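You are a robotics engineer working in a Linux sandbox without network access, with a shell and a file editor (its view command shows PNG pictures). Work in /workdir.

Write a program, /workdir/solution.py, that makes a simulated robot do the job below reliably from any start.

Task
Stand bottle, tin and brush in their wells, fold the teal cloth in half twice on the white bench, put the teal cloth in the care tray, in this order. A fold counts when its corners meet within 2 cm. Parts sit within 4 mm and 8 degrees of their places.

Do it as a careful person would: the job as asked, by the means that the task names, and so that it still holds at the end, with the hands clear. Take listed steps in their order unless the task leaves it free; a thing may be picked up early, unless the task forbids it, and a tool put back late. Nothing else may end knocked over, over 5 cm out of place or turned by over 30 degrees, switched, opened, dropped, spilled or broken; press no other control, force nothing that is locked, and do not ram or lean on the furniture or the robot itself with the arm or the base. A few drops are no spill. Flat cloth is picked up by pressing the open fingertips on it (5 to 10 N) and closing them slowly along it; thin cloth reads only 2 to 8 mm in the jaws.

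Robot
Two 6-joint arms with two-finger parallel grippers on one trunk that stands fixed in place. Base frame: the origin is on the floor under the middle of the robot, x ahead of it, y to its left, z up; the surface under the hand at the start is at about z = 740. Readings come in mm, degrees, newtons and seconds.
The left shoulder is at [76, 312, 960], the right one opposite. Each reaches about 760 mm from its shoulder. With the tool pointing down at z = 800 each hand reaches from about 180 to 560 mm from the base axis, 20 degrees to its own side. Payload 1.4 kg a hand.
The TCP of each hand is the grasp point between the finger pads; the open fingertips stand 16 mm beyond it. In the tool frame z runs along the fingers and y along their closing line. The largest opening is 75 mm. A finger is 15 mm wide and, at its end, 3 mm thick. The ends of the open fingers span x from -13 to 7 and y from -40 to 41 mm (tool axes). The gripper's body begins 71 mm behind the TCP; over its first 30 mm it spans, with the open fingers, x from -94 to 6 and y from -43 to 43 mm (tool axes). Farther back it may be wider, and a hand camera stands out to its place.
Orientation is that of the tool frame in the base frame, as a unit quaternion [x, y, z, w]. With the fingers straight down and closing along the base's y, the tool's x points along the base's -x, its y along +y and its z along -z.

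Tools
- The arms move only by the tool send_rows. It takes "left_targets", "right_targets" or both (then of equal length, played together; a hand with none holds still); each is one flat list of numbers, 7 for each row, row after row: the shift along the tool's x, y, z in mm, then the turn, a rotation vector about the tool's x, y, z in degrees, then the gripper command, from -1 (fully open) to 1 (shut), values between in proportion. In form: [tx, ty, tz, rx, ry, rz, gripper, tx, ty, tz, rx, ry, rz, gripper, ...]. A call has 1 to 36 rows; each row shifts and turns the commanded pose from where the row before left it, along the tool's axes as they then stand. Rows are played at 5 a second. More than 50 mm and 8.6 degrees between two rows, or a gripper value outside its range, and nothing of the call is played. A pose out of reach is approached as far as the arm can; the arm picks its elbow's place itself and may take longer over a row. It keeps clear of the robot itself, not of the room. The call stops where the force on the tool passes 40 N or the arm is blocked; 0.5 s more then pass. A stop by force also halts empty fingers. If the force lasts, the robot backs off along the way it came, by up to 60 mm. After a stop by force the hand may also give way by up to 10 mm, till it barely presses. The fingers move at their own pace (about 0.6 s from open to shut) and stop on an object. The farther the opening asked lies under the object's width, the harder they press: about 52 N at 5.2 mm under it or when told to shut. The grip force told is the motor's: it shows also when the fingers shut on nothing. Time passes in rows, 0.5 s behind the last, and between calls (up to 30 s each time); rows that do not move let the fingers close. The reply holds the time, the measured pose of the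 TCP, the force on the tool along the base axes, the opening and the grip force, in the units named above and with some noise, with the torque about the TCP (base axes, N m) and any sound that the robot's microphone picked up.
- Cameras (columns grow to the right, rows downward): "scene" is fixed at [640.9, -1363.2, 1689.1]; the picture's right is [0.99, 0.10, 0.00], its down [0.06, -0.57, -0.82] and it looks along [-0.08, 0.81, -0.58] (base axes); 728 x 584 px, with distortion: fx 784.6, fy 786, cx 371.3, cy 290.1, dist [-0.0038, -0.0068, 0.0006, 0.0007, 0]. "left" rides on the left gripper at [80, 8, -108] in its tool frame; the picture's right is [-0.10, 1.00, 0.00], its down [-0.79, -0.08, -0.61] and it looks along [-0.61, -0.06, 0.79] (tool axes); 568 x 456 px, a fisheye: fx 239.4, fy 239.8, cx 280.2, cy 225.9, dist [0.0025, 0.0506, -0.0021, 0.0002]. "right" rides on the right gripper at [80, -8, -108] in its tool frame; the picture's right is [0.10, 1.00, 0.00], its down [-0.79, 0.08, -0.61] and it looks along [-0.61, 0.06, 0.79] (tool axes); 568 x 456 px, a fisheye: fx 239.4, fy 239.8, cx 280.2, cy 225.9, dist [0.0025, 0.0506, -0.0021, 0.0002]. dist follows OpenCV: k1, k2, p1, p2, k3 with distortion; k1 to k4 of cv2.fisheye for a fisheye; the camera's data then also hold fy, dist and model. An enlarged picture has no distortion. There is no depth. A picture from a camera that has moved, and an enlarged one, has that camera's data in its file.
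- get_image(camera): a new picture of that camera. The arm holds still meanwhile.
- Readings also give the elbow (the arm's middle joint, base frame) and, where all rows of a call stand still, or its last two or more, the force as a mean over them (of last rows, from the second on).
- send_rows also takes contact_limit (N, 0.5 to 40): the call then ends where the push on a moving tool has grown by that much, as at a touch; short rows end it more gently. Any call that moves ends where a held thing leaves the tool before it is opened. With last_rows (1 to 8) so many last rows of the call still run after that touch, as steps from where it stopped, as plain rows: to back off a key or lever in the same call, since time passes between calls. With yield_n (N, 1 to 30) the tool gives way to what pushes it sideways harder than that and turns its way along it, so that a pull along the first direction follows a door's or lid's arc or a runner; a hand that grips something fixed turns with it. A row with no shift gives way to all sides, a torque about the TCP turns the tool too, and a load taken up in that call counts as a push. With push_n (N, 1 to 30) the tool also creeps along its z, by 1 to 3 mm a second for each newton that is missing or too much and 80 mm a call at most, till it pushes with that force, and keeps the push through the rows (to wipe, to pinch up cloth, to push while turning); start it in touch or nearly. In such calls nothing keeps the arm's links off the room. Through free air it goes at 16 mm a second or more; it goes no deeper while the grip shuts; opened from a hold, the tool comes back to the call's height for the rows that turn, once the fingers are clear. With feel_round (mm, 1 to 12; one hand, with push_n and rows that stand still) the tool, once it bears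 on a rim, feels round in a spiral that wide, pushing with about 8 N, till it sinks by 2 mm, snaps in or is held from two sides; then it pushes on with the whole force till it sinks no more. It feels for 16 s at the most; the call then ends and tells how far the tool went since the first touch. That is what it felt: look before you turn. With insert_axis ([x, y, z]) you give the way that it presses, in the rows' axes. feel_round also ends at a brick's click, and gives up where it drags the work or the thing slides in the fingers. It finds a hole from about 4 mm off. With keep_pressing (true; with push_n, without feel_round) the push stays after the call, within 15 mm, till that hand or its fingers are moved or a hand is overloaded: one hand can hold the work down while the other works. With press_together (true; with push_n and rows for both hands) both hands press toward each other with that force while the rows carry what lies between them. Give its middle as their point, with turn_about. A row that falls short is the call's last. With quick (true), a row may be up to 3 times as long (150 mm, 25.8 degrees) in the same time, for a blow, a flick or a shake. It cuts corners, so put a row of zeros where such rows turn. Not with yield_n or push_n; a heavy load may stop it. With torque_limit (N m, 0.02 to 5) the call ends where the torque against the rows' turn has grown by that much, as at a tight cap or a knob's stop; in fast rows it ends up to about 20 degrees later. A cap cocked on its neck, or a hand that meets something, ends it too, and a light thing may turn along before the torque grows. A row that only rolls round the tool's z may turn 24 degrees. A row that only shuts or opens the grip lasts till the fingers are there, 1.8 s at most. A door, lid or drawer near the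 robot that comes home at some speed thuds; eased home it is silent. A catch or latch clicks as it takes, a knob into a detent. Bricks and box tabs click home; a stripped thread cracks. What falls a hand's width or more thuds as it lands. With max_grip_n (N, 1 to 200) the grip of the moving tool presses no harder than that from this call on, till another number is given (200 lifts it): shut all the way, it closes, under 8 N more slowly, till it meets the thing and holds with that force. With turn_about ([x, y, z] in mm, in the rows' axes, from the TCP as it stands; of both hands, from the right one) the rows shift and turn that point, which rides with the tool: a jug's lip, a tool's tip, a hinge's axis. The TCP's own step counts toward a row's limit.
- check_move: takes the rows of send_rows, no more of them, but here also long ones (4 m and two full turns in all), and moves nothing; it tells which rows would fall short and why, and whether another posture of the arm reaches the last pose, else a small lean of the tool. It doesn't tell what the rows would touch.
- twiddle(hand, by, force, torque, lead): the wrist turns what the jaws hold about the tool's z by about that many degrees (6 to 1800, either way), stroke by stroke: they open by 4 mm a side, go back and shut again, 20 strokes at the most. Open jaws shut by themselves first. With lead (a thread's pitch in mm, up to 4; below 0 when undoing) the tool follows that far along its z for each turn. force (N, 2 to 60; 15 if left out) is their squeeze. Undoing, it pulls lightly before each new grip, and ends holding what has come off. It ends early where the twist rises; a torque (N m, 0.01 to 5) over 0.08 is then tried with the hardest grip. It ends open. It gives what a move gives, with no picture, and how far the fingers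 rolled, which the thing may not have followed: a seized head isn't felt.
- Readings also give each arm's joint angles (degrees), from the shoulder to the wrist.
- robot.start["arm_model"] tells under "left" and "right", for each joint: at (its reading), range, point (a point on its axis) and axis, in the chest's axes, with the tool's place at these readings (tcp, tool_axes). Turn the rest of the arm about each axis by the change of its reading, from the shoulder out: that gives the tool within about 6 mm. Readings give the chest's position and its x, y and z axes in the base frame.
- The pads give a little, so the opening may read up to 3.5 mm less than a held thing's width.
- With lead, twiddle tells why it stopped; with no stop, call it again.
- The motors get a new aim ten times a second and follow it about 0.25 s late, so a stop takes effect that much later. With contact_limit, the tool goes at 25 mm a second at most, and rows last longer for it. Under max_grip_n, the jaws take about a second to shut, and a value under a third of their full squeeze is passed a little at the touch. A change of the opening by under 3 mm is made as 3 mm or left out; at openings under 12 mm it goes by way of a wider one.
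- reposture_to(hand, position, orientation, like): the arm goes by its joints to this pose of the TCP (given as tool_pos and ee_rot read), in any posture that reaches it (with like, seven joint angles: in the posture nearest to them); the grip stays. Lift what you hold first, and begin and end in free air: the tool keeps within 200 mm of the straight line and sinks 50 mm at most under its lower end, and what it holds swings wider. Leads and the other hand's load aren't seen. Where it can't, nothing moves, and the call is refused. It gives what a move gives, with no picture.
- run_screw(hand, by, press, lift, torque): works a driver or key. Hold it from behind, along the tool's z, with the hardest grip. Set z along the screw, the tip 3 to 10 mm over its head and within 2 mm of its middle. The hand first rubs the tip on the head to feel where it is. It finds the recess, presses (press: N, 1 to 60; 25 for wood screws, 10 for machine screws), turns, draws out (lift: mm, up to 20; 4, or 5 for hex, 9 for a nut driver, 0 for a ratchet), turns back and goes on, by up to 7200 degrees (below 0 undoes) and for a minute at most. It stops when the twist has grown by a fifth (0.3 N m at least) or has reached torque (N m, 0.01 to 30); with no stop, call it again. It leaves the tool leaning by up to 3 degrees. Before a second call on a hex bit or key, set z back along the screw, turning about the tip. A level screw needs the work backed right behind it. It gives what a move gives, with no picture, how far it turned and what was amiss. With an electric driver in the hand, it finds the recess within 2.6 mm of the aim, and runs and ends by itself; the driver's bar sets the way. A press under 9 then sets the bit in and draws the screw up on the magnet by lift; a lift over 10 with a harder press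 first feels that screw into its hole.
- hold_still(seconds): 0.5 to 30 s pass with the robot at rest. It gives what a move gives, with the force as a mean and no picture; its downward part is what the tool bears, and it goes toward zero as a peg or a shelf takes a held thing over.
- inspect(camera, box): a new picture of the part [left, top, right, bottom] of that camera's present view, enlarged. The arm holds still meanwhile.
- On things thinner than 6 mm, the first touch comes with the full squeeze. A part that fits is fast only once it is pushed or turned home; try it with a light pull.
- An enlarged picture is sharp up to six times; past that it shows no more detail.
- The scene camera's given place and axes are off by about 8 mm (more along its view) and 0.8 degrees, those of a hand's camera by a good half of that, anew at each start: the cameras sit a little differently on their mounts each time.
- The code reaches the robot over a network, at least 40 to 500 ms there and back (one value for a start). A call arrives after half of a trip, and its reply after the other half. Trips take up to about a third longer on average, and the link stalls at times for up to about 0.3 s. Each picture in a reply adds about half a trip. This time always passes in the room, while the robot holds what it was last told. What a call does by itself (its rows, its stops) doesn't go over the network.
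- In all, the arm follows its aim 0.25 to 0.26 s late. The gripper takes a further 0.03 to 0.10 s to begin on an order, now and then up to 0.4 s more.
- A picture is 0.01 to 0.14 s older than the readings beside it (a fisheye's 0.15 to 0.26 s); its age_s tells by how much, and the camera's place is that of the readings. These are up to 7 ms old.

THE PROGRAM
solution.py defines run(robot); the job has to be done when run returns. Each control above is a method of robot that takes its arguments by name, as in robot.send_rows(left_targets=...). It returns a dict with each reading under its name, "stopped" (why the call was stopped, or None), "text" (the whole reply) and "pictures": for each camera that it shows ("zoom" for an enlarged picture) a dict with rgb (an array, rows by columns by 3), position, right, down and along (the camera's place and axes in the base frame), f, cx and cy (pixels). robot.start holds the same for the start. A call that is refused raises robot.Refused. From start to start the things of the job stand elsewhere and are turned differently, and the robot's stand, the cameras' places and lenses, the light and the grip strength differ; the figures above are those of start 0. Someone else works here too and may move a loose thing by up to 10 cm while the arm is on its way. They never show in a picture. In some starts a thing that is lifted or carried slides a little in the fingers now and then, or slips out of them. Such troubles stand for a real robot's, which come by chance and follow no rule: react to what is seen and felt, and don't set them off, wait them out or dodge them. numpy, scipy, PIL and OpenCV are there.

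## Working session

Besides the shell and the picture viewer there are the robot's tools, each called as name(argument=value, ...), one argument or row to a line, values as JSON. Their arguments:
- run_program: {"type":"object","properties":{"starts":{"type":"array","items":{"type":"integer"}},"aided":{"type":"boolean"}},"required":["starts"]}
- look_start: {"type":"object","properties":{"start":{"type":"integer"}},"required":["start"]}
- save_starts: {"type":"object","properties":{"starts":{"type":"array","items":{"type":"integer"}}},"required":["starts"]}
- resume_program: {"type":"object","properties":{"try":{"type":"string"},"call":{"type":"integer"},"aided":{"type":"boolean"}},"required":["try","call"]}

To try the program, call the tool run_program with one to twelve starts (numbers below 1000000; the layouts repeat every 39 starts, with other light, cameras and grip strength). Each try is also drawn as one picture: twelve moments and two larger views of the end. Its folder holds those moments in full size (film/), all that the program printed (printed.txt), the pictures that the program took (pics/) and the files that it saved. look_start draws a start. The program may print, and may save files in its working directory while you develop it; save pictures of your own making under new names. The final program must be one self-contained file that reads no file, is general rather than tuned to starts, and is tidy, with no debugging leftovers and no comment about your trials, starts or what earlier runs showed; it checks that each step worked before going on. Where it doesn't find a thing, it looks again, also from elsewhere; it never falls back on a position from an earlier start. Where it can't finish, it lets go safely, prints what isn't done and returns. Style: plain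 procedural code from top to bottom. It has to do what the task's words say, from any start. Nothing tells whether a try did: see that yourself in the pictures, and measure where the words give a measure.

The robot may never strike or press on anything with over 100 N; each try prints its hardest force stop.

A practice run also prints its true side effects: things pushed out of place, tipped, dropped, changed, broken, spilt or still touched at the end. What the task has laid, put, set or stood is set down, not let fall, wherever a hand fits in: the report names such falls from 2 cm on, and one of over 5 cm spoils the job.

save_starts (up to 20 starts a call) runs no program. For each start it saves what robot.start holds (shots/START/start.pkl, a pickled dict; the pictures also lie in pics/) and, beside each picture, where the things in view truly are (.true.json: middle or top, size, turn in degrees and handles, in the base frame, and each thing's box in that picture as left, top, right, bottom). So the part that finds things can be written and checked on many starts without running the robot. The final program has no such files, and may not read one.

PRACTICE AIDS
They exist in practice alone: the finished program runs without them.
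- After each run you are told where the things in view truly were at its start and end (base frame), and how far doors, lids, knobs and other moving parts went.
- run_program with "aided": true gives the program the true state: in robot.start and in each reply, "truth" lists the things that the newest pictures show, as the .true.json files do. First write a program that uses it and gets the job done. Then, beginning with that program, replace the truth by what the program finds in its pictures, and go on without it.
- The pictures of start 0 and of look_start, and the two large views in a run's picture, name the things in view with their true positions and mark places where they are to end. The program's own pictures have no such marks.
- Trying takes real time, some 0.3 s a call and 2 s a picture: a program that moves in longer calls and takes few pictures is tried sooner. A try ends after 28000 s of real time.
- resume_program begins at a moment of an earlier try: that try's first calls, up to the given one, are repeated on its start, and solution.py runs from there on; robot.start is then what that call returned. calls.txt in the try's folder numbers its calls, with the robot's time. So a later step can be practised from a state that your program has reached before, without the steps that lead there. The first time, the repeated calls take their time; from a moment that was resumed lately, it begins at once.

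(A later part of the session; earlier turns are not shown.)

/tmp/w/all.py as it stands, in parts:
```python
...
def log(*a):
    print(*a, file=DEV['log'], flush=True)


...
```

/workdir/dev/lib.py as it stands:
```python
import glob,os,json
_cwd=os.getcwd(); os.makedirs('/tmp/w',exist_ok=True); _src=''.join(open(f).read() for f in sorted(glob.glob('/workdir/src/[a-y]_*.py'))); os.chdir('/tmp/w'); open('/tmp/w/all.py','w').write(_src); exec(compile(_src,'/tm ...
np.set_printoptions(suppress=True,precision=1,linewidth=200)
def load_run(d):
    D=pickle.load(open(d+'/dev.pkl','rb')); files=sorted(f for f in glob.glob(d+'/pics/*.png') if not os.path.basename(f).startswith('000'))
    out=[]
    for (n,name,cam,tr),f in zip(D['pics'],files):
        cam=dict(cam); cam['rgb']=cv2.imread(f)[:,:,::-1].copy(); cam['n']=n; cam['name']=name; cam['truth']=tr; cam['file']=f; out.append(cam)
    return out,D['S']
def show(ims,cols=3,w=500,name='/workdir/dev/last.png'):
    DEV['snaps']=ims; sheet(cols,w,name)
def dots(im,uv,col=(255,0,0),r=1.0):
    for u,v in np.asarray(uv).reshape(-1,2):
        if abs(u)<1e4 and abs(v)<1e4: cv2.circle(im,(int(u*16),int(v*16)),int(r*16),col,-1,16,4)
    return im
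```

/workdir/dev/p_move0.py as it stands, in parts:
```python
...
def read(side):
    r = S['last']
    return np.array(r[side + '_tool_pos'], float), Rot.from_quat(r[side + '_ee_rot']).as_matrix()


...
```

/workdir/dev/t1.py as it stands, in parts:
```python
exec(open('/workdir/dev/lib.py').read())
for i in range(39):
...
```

run_program(
  starts=[21,60,99,138,177,216,255,294,333,372],
  aided=true,
)

```text
start 21: the program ran to its end; ended at 120 s after 80 calls; force stops 0; side effects: none; picture: runs/015_start21/film.png
truly, at the start (base frame, mm): polish bottle middle [577.0, 257.0, 797.0], turned 112.0 degrees; wax tin middle [477.0, 225.0, 756.0], turned 60.0 degrees; upholstery brush middle [390.0, 304.0, 758.0], turned 172.0 degrees; teal cloth middle [516.0, -1.0, 741.0], its own corners [[321.0, 155.0, 741.0], [362.0, -186.0, 741.0], [702.0, -151.0, 741.0], [661.0, 190.0, 741.0]], 100% lying open; white bench top [645.0, -15.0, 740.0], turned -90.0 degrees; care tray top [461.0, -325.0, 744.0], turned -90.0 degrees; care tray middle [495.0, -325.0, 752.0], turned -90.0 degrees
truly, at the end (base frame, mm): polish bottle middle [577.0, 257.0, 797.0], turned 112.0 degrees; wax tin middle [477.0, 225.0, 756.0], turned 60.0 degrees; upholstery brush middle [390.0, 304.0, 758.0], turned 172.0 degrees; teal cloth middle [422.0, 89.0, 746.0], its own corners [[504.0, 170.0, 742.0], [494.0, 177.0, 743.0], [495.0, 174.0, 748.0], [495.0, 173.0, 741.0]], 27% lying open; white bench top [645.0, -15.0, 740.0], turned -90.0 degrees; care tray top [461.0, -325.0, 744.0], turned -90.0 degrees; care tray middle [495.0, -325.0, 752.0], turned -90.0 degrees

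start 60: the program ran to its end; ended at 122 s after 83 calls; force stops 0; side effects: none; picture: runs/015_start60/film.png
truly, at the start (base frame, mm): polish bottle middle [577.0, 257.0, 797.0], turned 112.0 degrees; wax tin middle [477.0, 225.0, 756.0], turned 60.0 degrees; upholstery brush middle [390.0, 304.0, 758.0], turned 172.0 degrees; teal cloth middle [516.0, -1.0, 741.0], its own corners [[321.0, 155.0, 741.0], [362.0, -186.0, 741.0], [702.0, -151.0, 741.0], [661.0, 190.0, 741.0]], 100% lying open; white bench top [645.0, -15.0, 740.0], turned -90.0 degrees; care tray top [461.0, -325.0, 744.0], turned -90.0 degrees; care tray middle [495.0, -325.0, 752.0], turned -90.0 degrees
truly, at the end (base frame, mm): polish bottle middle [577.0, 257.0, 797.0], turned 112.0 degrees; wax tin middle [477.0, 225.0, 756.0], turned 60.0 degrees; upholstery brush middle [390.0, 304.0, 758.0], turned 172.0 degrees; teal cloth middle [418.0, 70.0, 746.0], its own corners [[499.0, 148.0, 742.0], [491.0, 159.0, 742.0], [496.0, 152.0, 744.0], [492.0, 152.0, 741.0]], 27% lying open; white bench top [645.0, -15.0, 740.0], turned -90.0 degrees; care tray top [461.0, -325.0, 744.0], turned -90.0 degrees; care tray middle [495.0, -325.0, 752.0], turned -90.0 degrees

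start 99: the program ran to its end; ended at 126 s after 83 calls; force stops 0; side effects: none; picture: runs/015_start99/film.png
truly, at the start (base frame, mm): polish bottle middle [577.0, 257.0, 797.0], turned 112.0 degrees; wax tin middle [477.0, 225.0, 756.0], turned 60.0 degrees; upholstery brush middle [390.0, 304.0, 758.0], turned 172.0 degrees; teal cloth middle [516.0, -1.0, 741.0], its own corners [[321.0, 155.0, 741.0], [362.0, -186.0, 741.0], [702.0, -151.0, 741.0], [661.0, 190.0, 741.0]], 100% lying open; white bench top [645.0, -15.0, 740.0], turned -90.0 degrees; care tray top [461.0, -325.0, 744.0], turned -90.0 degrees; care tray middle [495.0, -325.0, 752.0], turned -90.0 degrees
truly, at the end (base frame, mm): polish bottle middle [577.0, 257.0, 797.0], turned 112.0 degrees; wax tin middle [477.0, 225.0, 756.0], turned 60.0 degrees; upholstery brush middle [390.0, 304.0, 758.0], turned 172.0 degrees; teal cloth middle [385.0, 91.0, 747.0], its own corners [[445.0, 186.0, 742.0], [439.0, 194.0, 742.0], [444.0, 187.0, 747.0], [435.0, 189.0, 741.0]], 27% lying open; white bench top [645.0, -15.0, 740.0], turned -90.0 degrees; care tray top [461.0, -325.0, 744.0], turned -90.0 degrees; care tray middle [495.0, -325.0, 752.0], turned -90.0 degrees

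start 138: the program ran to its end; ended at 139 s after 88 calls; force stops 0; side effects: none; picture: runs/015_start138/film.png
truly, at the start (base frame, mm): polish bottle middle [577.0, 257.0, 797.0], turned 112.0 degrees; wax tin middle [477.0, 225.0, 756.0], turned 60.0 degrees; upholstery brush middle [390.0, 304.0, 758.0], turned 172.0 degrees; teal cloth middle [516.0, -1.0, 741.0], its own corners [[321.0, 155.0, 741.0], [362.0, -186.0, 741.0], [702.0, -151.0, 741.0], [661.0, 190.0, 741.0]], 100% lying open; white bench top [645.0, -15.0, 740.0], turned -90.0 degrees; care tray top [461.0, -325.0, 744.0], turned -90.0 degrees; care tray middle [495.0, -325.0, 752.0], turned -90.0 degrees
truly, at the end (base frame, mm): polish bottle middle [577.0, 257.0, 797.0], turned 112.0 degrees; wax tin middle [477.0, 225.0, 756.0], turned 60.0 degrees; upholstery brush middle [390.0, 304.0, 758.0], turned 172.0 degrees; teal cloth middle [380.0, 163.0, 749.0], its own corners [[493.0, 170.0, 745.0], [486.0, 198.0, 745.0], [476.0, 170.0, 750.0], [495.0, 175.0, 741.0]], 27% lying open; white bench top [645.0, -15.0, 740.0], turned -90.0 degrees; care tray top [461.0, -325.0, 744.0], turned -90.0 degrees; care tray middle [495.0, -325.0, 752.0], turned -90.0 degrees

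start 177: the program ran to its end; ended at 157 s after 86 calls; force stops 0; side effects: none; picture: runs/015_start177/film.png
truly, at the start (base frame, mm): polish bottle middle [577.0, 257.0, 797.0], turned 112.0 degrees; wax tin middle [477.0, 225.0, 756.0], turned 60.0 degrees; upholstery brush middle [390.0, 304.0, 758.0], turned 172.0 degrees; teal cloth middle [516.0, -1.0, 741.0], its own corners [[321.0, 155.0, 741.0], [362.0, -186.0, 741.0], [702.0, -151.0, 741.0], [661.0, 190.0, 741.0]], 100% lying open; white bench top [645.0, -15.0, 740.0], turned -90.0 degrees; care tray top [461.0, -325.0, 744.0], turned -90.0 degrees; care tray middle [495.0, -325.0, 752.0], turned -90.0 degrees
truly, at the end (base frame, mm): polish bottle middle [577.0, 257.0, 797.0], turned 112.0 degrees; wax tin middle [477.0, 225.0, 756.0], turned 60.0 degrees; upholstery brush middle [390.0, 304.0, 758.0], turned 172.0 degrees; teal cloth middle [421.0, 114.0, 746.0], its own corners [[497.0, 194.0, 744.0], [479.0, 201.0, 758.0], [497.0, 203.0, 758.0], [503.0, 198.0, 741.0]], 27% lying open; white bench top [645.0, -15.0, 740.0], turned -90.0 degrees; care tray top [461.0, -325.0, 744.0], turned -90.0 degrees; care tray middle [495.0, -325.0, 752.0], turned -90.0 degrees

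start 216: the program ran to its end; ended at 142 s after 86 calls; force stops 0; side effects: none; picture: runs/015_start216/film.png
truly, at the start (base frame, mm): polish bottle middle [577.0, 257.0, 797.0], turned 112.0 degrees; wax tin middle [477.0, 225.0, 756.0], turned 60.0 degrees; upholstery brush middle [390.0, 304.0, 758.0], turned 172.0 degrees; teal cloth middle [516.0, -1.0, 741.0], its own corners [[321.0, 155.0, 741.0], [362.0, -186.0, 741.0], [702.0, -151.0, 741.0], [661.0, 190.0, 741.0]], 100% lying open; white bench top [645.0, -15.0, 740.0], turned -90.0 degrees; care tray top [461.0, -325.0, 744.0], turned -90.0 degrees; care tray middle [495.0, -325.0, 752.0], turned -90.0 degrees
truly, at the end (base frame, mm): polish bottle middle [577.0, 257.0, 797.0], turned 112.0 degrees; wax tin middle [477.0, 225.0, 756.0], turned 60.0 degrees; upholstery brush middle [390.0, 304.0, 758.0], turned 172.0 degrees; teal cloth middle [378.0, 109.0, 747.0], its own corners [[452.0, 199.0, 741.0], [441.0, 205.0, 743.0], [436.0, 186.0, 752.0], [446.0, 201.0, 741.0]], 27% lying open; white bench top [645.0, -15.0, 740.0], turned -90.0 degrees; care tray top [461.0, -325.0, 744.0], turned -90.0 degrees; care tray middle [495.0, -325.0, 752.0], turned -90.0 degrees

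start 255: the program ran to its end; ended at 125 s after 82 calls; force stops 0; side effects: none; picture: runs/015_start255/film.png
truly, at the start (base frame, mm): polish bottle middle [577.0, 257.0, 797.0], turned 112.0 degrees; wax tin middle [477.0, 225.0, 756.0], turned 60.0 degrees; upholstery brush middle [390.0, 304.0, 758.0], turned 172.0 degrees; teal cloth middle [516.0, -1.0, 741.0], its own corners [[321.0, 155.0, 741.0], [362.0, -186.0, 741.0], [702.0, -151.0, 741.0], [661.0, 190.0, 741.0]], 100% lying open; white bench top [645.0, -15.0, 740.0], turned -90.0 degrees; care tray top [461.0, -325.0, 744.0], turned -90.0 degrees; care tray middle [495.0, -325.0, 752.0], turned -90.0 degrees
truly, at the end (base frame, mm): polish bottle middle [577.0, 257.0, 797.0], turned 112.0 degrees; wax tin middle [477.0, 225.0, 756.0], turned 60.0 degrees; upholstery brush middle [390.0, 304.0, 758.0], turned 172.0 degrees; teal cloth middle [417.0, 87.0, 745.0], its own corners [[502.0, 171.0, 742.0], [493.0, 174.0, 743.0], [495.0, 163.0, 747.0], [490.0, 173.0, 741.0]], 26% lying open; white bench top [645.0, -15.0, 740.0], turned -90.0 degrees; care tray top [461.0, -325.0, 744.0], turned -90.0 degrees; care tray middle [495.0, -325.0, 752.0], turned -90.0 degrees

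start 294: the program ran to its end; ended at 130 s after 83 calls; force stops 0; side effects: none; picture: runs/015_start294/film.png
truly, at the start (base frame, mm): polish bottle middle [577.0, 257.0, 797.0], turned 112.0 degrees; wax tin middle [477.0, 225.0, 756.0], turned 60.0 degrees; upholstery brush middle [390.0, 304.0, 758.0], turned 172.0 degrees; teal cloth middle [516.0, -1.0, 741.0], its own corners [[321.0, 155.0, 741.0], [362.0, -186.0, 741.0], [702.0, -151.0, 741.0], [661.0, 190.0, 741.0]], 100% lying open; white bench top [645.0, -15.0, 740.0], turned -90.0 degrees; care tray top [461.0, -325.0, 744.0], turned -90.0 degrees; care tray middle [495.0, -325.0, 752.0], turned -90.0 degrees
truly, at the end (base frame, mm): polish bottle middle [577.0, 257.0, 797.0], turned 112.0 degrees; wax tin middle [477.0, 225.0, 756.0], turned 60.0 degrees; upholstery brush middle [390.0, 304.0, 758.0], turned 172.0 degrees; teal cloth middle [380.0, 102.0, 745.0], its own corners [[444.0, 204.0, 744.0], [426.0, 202.0, 745.0], [446.0, 178.0, 746.0], [433.0, 204.0, 741.0]], 28% lying open; white bench top [645.0, -15.0, 740.0], turned -90.0 degrees; care tray top [461.0, -325.0, 744.0], turned -90.0 degrees; care tray middle [495.0, -325.0, 752.0], turned -90.0 degrees

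start 333: the program ran to its end; ended at 148 s after 83 calls; force stops 0; side effects: none; picture: runs/015_start333/film.png
truly, at the start (base frame, mm): polish bottle middle [577.0, 257.0, 797.0], turned 112.0 degrees; wax tin middle [477.0, 225.0, 756.0], turned 60.0 degrees; upholstery brush middle [390.0, 304.0, 758.0], turned 172.0 degrees; teal cloth middle [516.0, -1.0, 741.0], its own corners [[321.0, 155.0, 741.0], [362.0, -186.0, 741.0], [702.0, -151.0, 741.0], [661.0, 190.0, 741.0]], 100% lying open; white bench top [645.0, -15.0, 740.0], turned -90.0 degrees; care tray top [461.0, -325.0, 744.0], turned -90.0 degrees; care tray middle [495.0, -325.0, 752.0], turned -90.0 degrees
truly, at the end (base frame, mm): polish bottle middle [577.0, 257.0, 797.0], turned 112.0 degrees; wax tin middle [477.0, 225.0, 756.0], turned 60.0 degrees; upholstery brush middle [390.0, 304.0, 758.0], turned 172.0 degrees; teal cloth middle [424.0, 60.0, 749.0], its own corners [[497.0, 170.0, 749.0], [439.0, 90.0, 749.0], [539.0, -15.0, 741.0], [487.0, 173.0, 741.0]], 35% lying open; white bench top [645.0, -15.0, 740.0], turned -90.0 degrees; care tray top [461.0, -325.0, 744.0], turned -90.0 degrees; care tray middle [495.0, -325.0, 752.0], turned -90.0 degrees

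start 372: the program ran to its end; ended at 142 s after 87 calls; force stops 0; side effects: none; picture: runs/015_start372/film.png
truly, at the start (base frame, mm): polish bottle middle [577.0, 257.0, 797.0], turned 112.0 degrees; wax tin middle [477.0, 225.0, 756.0], turned 60.0 degrees; upholstery brush middle [390.0, 304.0, 758.0], turned 172.0 degrees; teal cloth middle [516.0, -1.0, 741.0], its own corners [[321.0, 155.0, 741.0], [362.0, -186.0, 741.0], [702.0, -151.0, 741.0], [661.0, 190.0, 741.0]], 100% lying open; white bench top [645.0, -15.0, 740.0], turned -90.0 degrees; care tray top [461.0, -325.0, 744.0], turned -90.0 degrees; care tray middle [495.0, -325.0, 752.0], turned -90.0 degrees
truly, at the end (base frame, mm): polish bottle middle [577.0, 257.0, 797.0], turned 112.0 degrees; wax tin middle [477.0, 225.0, 756.0], turned 60.0 degrees; upholstery brush middle [390.0, 304.0, 758.0], turned 172.0 degrees; teal cloth middle [433.0, 95.0, 749.0], its own corners [[519.0, 162.0, 747.0], [472.0, 95.0, 768.0], [446.0, 75.0, 746.0], [512.0, 165.0, 741.0]], 24% lying open; white bench top [645.0, -15.0, 740.0], turned -90.0 degrees; care tray top [461.0, -325.0, 744.0], turned -90.0 degrees; care tray middle [495.0, -325.0, 752.0], turned -90.0 degrees
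```

```bash
cd /workdir; python3 - <<'EOF'
exec(open('/workdir/dev/lib.py').read())
ims=[]
for s in (21, 60, 99, 138, 177, 216, 255, 294, 333, 372):
    cams,_=load_run(f'runs/015_start{s}')
    z=[c for c in cams if 'model' not in c and 'side' not in c]
    ims+=[c['rgb'] for c in z[-2:]]
    for l in open(f'runs/015_start{s}/log.txt'):
        if l.startswith(('PAR','fold','rel ','w1','w2')) or 'TEXT' in l: print(s,l.strip()[:150].replace(' CLOTH',''))
show(ims,4,380)
EOF
```

```text
21 w1 [2.8, 2.8]
21 fold1 [[487, 168, 750], [485, -166, 752], [492, -171, 741], [480, 172, 741]] top 760.0 open 0.52 d03 12 d12 14 d01 335 d23 344 d02 340 d13 339
21 rel [37.1  7.5 -0. ] [36.9 -4.5  2.7]
21 PAR {}
21 w2 4.7
21 TEXT ['right hand out of reach, approached as far as the arm can: row 8 (row 8: the arm is stretched; short by 8.0 mm and 0.0 degrees)']
21 fold2 [[494, 166, 742], [484, 173, 743], [485, 170, 748], [485, 169, 741]] top 782.0 open 0.27 d03 10 d12 6 d01 12 d23 7 d02 12 d13 5
60 w1 [2.8, 2.8]
60 fold1 [[516, 186, 750], [509, -150, 752], [517, -152, 741], [511, 191, 741]] top 760.0 open 0.53 d03 11 d12 14 d01 337 d23 344 d02 339 d13 342
60 rel [37.4  7.1 -2.3] [32.3 -6.6  1. ]
60 PAR {'across': 96, 'w': 42}
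60 w2 4.2
60 TEXT ['right hand out of reach, approached as far as the arm can: row 6 (row 6: the arm is stretched; short by 8.0 mm and 0.0 degrees)']
60 fold2 [[521, 163, 742], [513, 174, 742], [518, 167, 744], [514, 167, 741]] top 779.0 open 0.27 d03 8 d12 9 d01 14 d23 5 d02 5 d13 7
99 w1 [2.9, 2.9]
99 fold1 [[511, 178, 749], [504, -156, 752], [511, -159, 741], [503, 184, 741]] top 759.0 open 0.52 d03 13 d12 13 d01 335 d23 344 d02 338 d13 341
99 rel [39.   6.5 -4.2] [33.8 -7.6  2.3]
99 PAR {'across': 88, 'w': 42, 'sweep': 'diag'}
99 w2 4.6
99 TEXT ['right hand out of reach, approached as far as the arm can: row 7 (row 7: the arm is stretched; short by 9.0 mm and 0.0 degrees)']
99 fold2 [[458, 195, 742], [452, 203, 742], [457, 196, 747], [448, 198, 741]] top 785.0 open 0.27 d03 10 d12 10 d01 10 d23 11 d02 5 d13 6
138 w1 [2.2, 1.6]
138 fold1 [[484, 200, 751], [488, -135, 743], [509, -137, 741], [485, 205, 741]] top 759.0 open 0.54 d03 11 d12 21 d01 336 d23 344 d02 339 d13 341
138 rel [34.9  7.4  0.6] [ 16.   -4.7 -10.4]
138 PAR {'across': 88, 'w': 42, 'sweep': 'twice'}
138 w2 3.5
138 fold2 [[481, 177, 745], [474, 205, 745], [464, 177, 750], [483, 182, 741]] top 782.0 open 0.27 d03 7 d12 30 d01 29 d23 22 d02 18 d13 25
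177 w1 [2.6, 0.7]
177 fold1 [[503, 183, 752], [512, -149, 743], [533, -154, 741], [511, 188, 741]] top 759.0 open 0.55 d03 14 d12 22 d01 333 d23 344 d02 340 d13 338
177 rel [31.2  6.2  4.6] [16.2 -3.7 -8.6]
177 PAR {'crease': True}
177 w2 4.1
177 TEXT ['right hand out of reach, approached as far as the arm can: row 7 (row 7: the arm is stretched; short by 9.0 mm and 0.0 degrees)']
177 fold2 [[512, 186, 744], [494, 193, 758], [512, 195, 758], [518, 190, 741]] top 776.0 open 0.27 d03 8 d12 18 d01 24 d23 19 d02 17 d13 30
216 w1 [2.3, 2.6]
216 fold1 [[502, 148, 749], [502, -187, 752], [508, -192, 741], [498, 150, 741]] top 760.0 open 0.53 d03 9 d12 13 d01 336 d23 343 d02 341 d13 338
216 rel [37.3  7.6 -1.7] [35.9 -6.1  1.5]
216 PAR {'across': 92, 'w': 36, 'sweep': 'diag'}
216 w2 3.2
216 fold2 [[461, 173, 741], [450, 179, 743], [445, 160, 752], [455, 175, 741]] top 791.0 open 0.27 d03 6 d12 22 d01 13 d23 21 d02 23 d13 7
255 w1 [2.8, 2.5]
255 fold1 [[507, 166, 751], [503, -170, 753], [508, -174, 741], [497, 169, 741]] top 759.0 open 0.53 d03 14 d12 14 d01 337 d23 344 d02 341 d13 340
255 rel [39.5  7.2 -1.3] [35.7 -5.8  1.6]
255 PAR {'path': 'low'}
255 w2 4.6
255 TEXT ['right hand out of reach, approached as far as the arm can: row 5 (row 5: the arm is stretched; short by 8.0 mm and 0.0 degrees)']
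255 fold2 [[513, 165, 742], [504, 168, 743], [506, 157, 747], [501, 167, 741]] top 779.0 open 0.26 d03 12 d12 12 d01 10 d23 13 d02 12 d13 4
294 w1 [2.7, 2.9]
294 fold1 [[495, 170, 751], [496, -166, 752], [501, -170, 741], [487, 173, 741]] top 760.0 open 0.54 d03 13 d12 13 d01 337 d23 343 d02 341 d13 339
294 rel [38.7  8.  -1.4] [36.3 -6.6 -0.4]
294 PAR {'across': 92, 'w': 40, 'path': 'low', 'sweep': 'diag'}
294 w2 2.5
294 TEXT ['right hand out of reach, approached as far as the arm can: row 7 (row 7: the arm is stretched; short by 8.0 mm and 0.0 degrees)']
294 fold2 [[447, 201, 744], [429, 199, 745], [449, 175, 746], [436, 201, 741]] top 773.0 open 0.28 d03 11 d12 31 d01 18 d23 29 d02 26 d13 8
333 w1 [2.7, 2.7]
333 fold1 [[482, 165, 750], [479, -171, 751], [485, -174, 741], [474, 168, 741]] top 760.0 open 0.54 d03 12 d12 12 d01 337 d23 343 d02 340 d13 340
333 rel [37.4  8.6 -0.9] [35.2 -6.  -0.8]
333 PAR {'across': 90, 'w': 42, 'hend': 30}
333 w2 8.2
333 TEXT ['right hand out of reach, approached as far as the arm can: row 3 (row 3: the arm is stretched; short by 8.0 mm and 0.0 degrees)']
333 fold2 [[484, 161, 749], [426, 81, 749], [527, -23, 741], [474, 164, 741]] top 791.0 open 0.35 d03 13 d12 145 d01 99 d23 195 d02 190 d13 96
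372 w1 [2.2, 2.9]
372 fold1 [[477, 170, 750], [470, -166, 753], [475, -171, 741], [471, 172, 741]] top 760.0 open 0.52 d03 11 d12 14 d01 337 d23 344 d02 342 d13 339
372 rel [37.9  4.7  1.1] [36.4 -6.5  2. ]
372 PAR {'across': 100, 'w': 36, 'crease': True}
372 w2 2.2
372 TEXT ['right hand out of reach, approached as far as the arm can: row 8 (row 8: the arm is stretched; short by 8.0 mm and 0.0 degrees)']
372 fold2 [[496, 163, 747], [450, 95, 768], [424, 75, 746], [489, 166, 741]] top 795.0 open 0.24 d03 10 d12 39 d01 84 d23 112 d02 114 d13 85
```

View /workdir/dev/last.png

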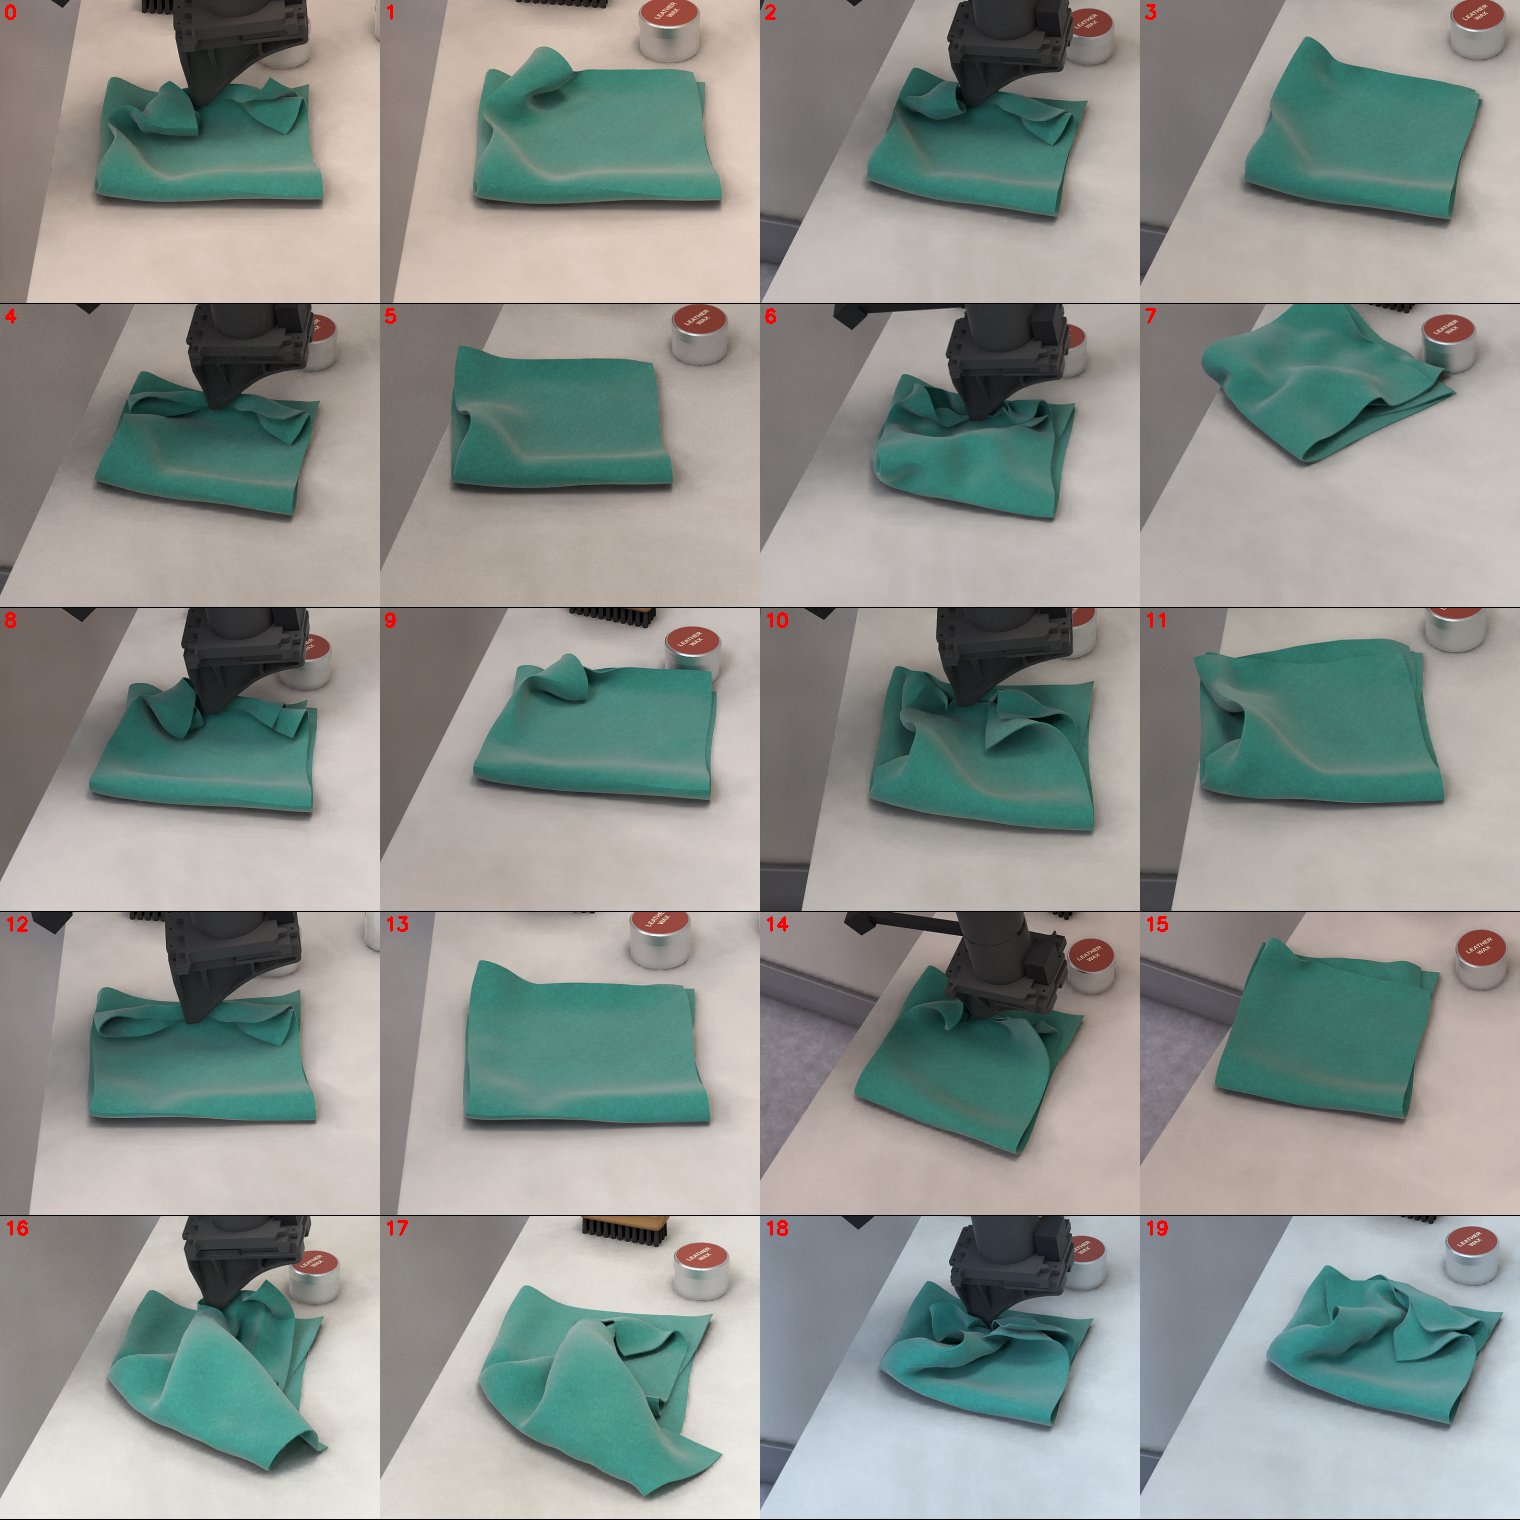

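```bash
cd /workdir; ls; ls src dev | head -80; wc -l src/*; cat dev/mk.sh; cat src/a_kin.py
```

```text
__pycache__
dev
pics
runs
shots
solution.py
src
start0
dev:
a1.py
a2.py
a3.py
a4.py
a5.py
e1.py
e2.py
e3.py
e4.py
last.png
last.sh
lib.py
m1.png
m1.py
m2.png
m2.py
m3.py
m3h.py
m4.py
m5.py
m6.py
m6h.py
m7.py
m7h.py
m_common.py
mk.sh
mont.py
p_kin.py
p_move0.py
poses.pkl
poses2.pkl
summ.py
t1.py
t_kin.py
vis0.py

src:
a_kin.py
b_move.py
c_see.py
d_survey.py
f_cloth.py
y_dev.py
  142 src/a_kin.py
  158 src/b_move.py
  163 src/c_see.py
  325 src/d_survey.py
   91 src/f_cloth.py
   91 src/y_dev.py
  970 total
#!/bin/bash
# dev build: parts + dev helpers + given main
cd /workdir; cat src/[a-x]_*.py src/y_dev.py "$@" > solution.py; python3 -m py_compile solution.py && wc -l solution.py
"""Stows bottle, tin and brush in their wells, folds the cloth twice and lays it in the tray.

Lengths are in mm and angles in degrees. A pose is a pair (place, axes). Poses are planned where they
truly are; a model of each arm's errors, fitted from its camera's pictures, turns them into readings.
"""
import cv2
import numpy as np
from scipy.ndimage import gaussian_filter1d
from scipy.optimize import least_squares
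from scipy.spatial import cKDTree
from scipy.spatial.transform import Rotation as Rot

SIDES = ('left', 'right')
SIGN = {'left': 1.0, 'right': -1.0}
UP = np.array([0.0, 0.0, 1.0])
BENCH = 740.0
S = {}


# ---------------------------------------------------------------- geometry and arms

def rotv(v):
    return cv2.Rodrigues(np.radians(np.asarray(v, float)))[0]


def vec_of(R):
    return Rot.from_matrix(R).as_rotvec(degrees=True)


def norm(v):
    return np.linalg.norm(v, axis=-1)


def unit(v):
    return np.asarray(v, float) / np.maximum(norm(v), 1e-9)[..., None]


def wrap(a, period=360.0):
    return (a + period / 2) % period - period / 2


def heading(v):
    return np.degrees(np.arctan2(v[1], v[0]))


def along(a):
    return np.array([np.cos(np.radians(a)), np.sin(np.radians(a)), 0.0])


def at(p, z):
    return np.array([p[0], p[1], z], float)


def tool(yaw, pitch=0.0, roll=0.0):
    """Axes of a hand that points down with its back toward yaw, its tips swung that way by pitch and leftward by roll."""
    return rotv([0, 0, yaw]) @ rotv([roll, 0, 0]) @ rotv([0, -pitch, 0]) @ np.diag([-1.0, 1.0, -1.0])


def arm_base(side):
    return np.array([60.0, 300.0 * SIGN[side], 960.0])


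def joints_for(side, p, R):
    """Joint angles that put the TCP at p with axes R, and their least distance from a limit."""
    z = R[:, 2]
    w = p - 166.4 * z - 44.0 * R[:, 0] - arm_base(side)
    psi = heading(w)
    out, across = along(psi), along(psi + 90)
    pitch = np.arctan2(z @ out, -z[2])
    swing = np.degrees(np.arcsin(np.clip(z @ across, -1, 1)))
    r = w @ out - 74.05 * np.sin(pitch) - 20.0
    h = w[2] + 74.05 * np.cos(pitch)
    c = (r * r + h * h - 264.0 ** 2 - 252.2 ** 2) / (2 * 264.0 * 252.2)
    bend = np.arccos(np.clip(c, -1, 1))
    lean = np.degrees(np.arctan2(r, h) - np.arctan2(252.2 * np.sin(bend), 264.0 + 252.2 * np.cos(bend)))
    elbow = np.degrees(bend) + 13.77
    wrist = 180 - np.degrees(pitch) - lean - elbow
    x0 = -(out * np.cos(pitch) + UP * np.sin(pitch))
    spin = np.degrees(np.arctan2(-x0 @ R[:, 1], x0 @ R[:, 0]))
    s = SIGN[side]
    stretch = np.degrees(bend) - 12 - 100 * max(c - 1, 0)
    room = min(118 - lean, lean + 88, 175 - elbow, stretch, 88 - abs(wrist), 88 - abs(swing), 118 - abs(spin), 130 - abs(psi))
    return np.array([-s * psi, lean, elbow, wrist, 90 + s * swing, -s * spin]), room


def links(side, q):
    """Places of shoulder, elbow, wrist and the hand's pivot at these joint angles."""
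    out = along(-SIGN[side] * q[0])
    a = np.radians([q[1], q[1] + q[2] - 13.77, q[1] + q[2] + q[3]])
    steps = np.array([264.0, 252.2, 74.05])[:, None] * (np.sin(a)[:, None] * out + np.cos(a)[:, None] * UP)
    return arm_base(side) + 20 * out + np.vstack([np.zeros(3), np.cumsum(steps, 0)])


def pose_for(side, q):
    s = SIGN[side]
    R = tool(-s * q[0], 180 - q[1] - q[2] - q[3]) @ rotv([-s * (q[4] - 90), 0, 0]) @ rotv([0, 0, -s * q[5]])
    return links(side, q)[3] + 166.4 * R[:, 2] + 44.0 * R[:, 0], R


# The errors of an arm: shift of its base (3), offsets of its joints (6), sag of its wrist (1),
# shift and turn of its camera on the mount (6). ERROR_SPREAD is what to expect of each.
ERROR_SPREAD = np.array([15, 8, 5, 1, 0.8, 0.8, 3, 2, 2.5, 0.5, 4, 4, 4, 0.4, 0.4, 0.4])


def joint_errors(q, errors):
    d = errors[3:9].copy()
    d[3] += (0.4 + errors[9]) * np.sin(np.radians(q[1] + q[2] + q[3]))
    return d


def true_pose(side, pose, errors=None):
    """Where the hand is when it reads this pose."""
    errors = S['errors'][side] if errors is None else errors
    q = joints_for(side, *pose)[0]
    p0, R0 = pose_for(side, q)
    p1, R1 = pose_for(side, q + joint_errors(q, errors))
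    return pose[0] + p1 - p0 + errors[:3], R1 @ R0.T @ pose[1]


def reading_for(side, pose):
    """What the hand reads when it is at this pose."""
    errors = S['errors'][side]
    p = pose[0] - errors[:3]
    q = joints_for(side, p, pose[1])[0]
    p0, R0 = pose_for(side, q)
    p1, R1 = pose_for(side, q - joint_errors(q, errors))
    return p + p1 - p0, R1 @ R0.T @ pose[1]


def room_at(side, pose):
    """How far the joints stay from their limits at this pose; below zero it is out of reach."""
    return min(joints_for(side, pose[0] - S['errors'][side][:3], pose[1])[1] + 3, joints_for(side, *reading_for(side, pose))[1])


def leaned(side, pose, room=4.0, most=60):
    """The pose with the fingertips swung away from the arm's base by no more than its reach asks."""
    across = along(heading(pose[0] - arm_base(side)) + 90)
    for lean in range(0, most + 1, 2):
        R = rotv(-across * lean) @ pose[1]
        if room_at(side, (pose[0], R)) >= room:
            break
    return pose[0], R
```

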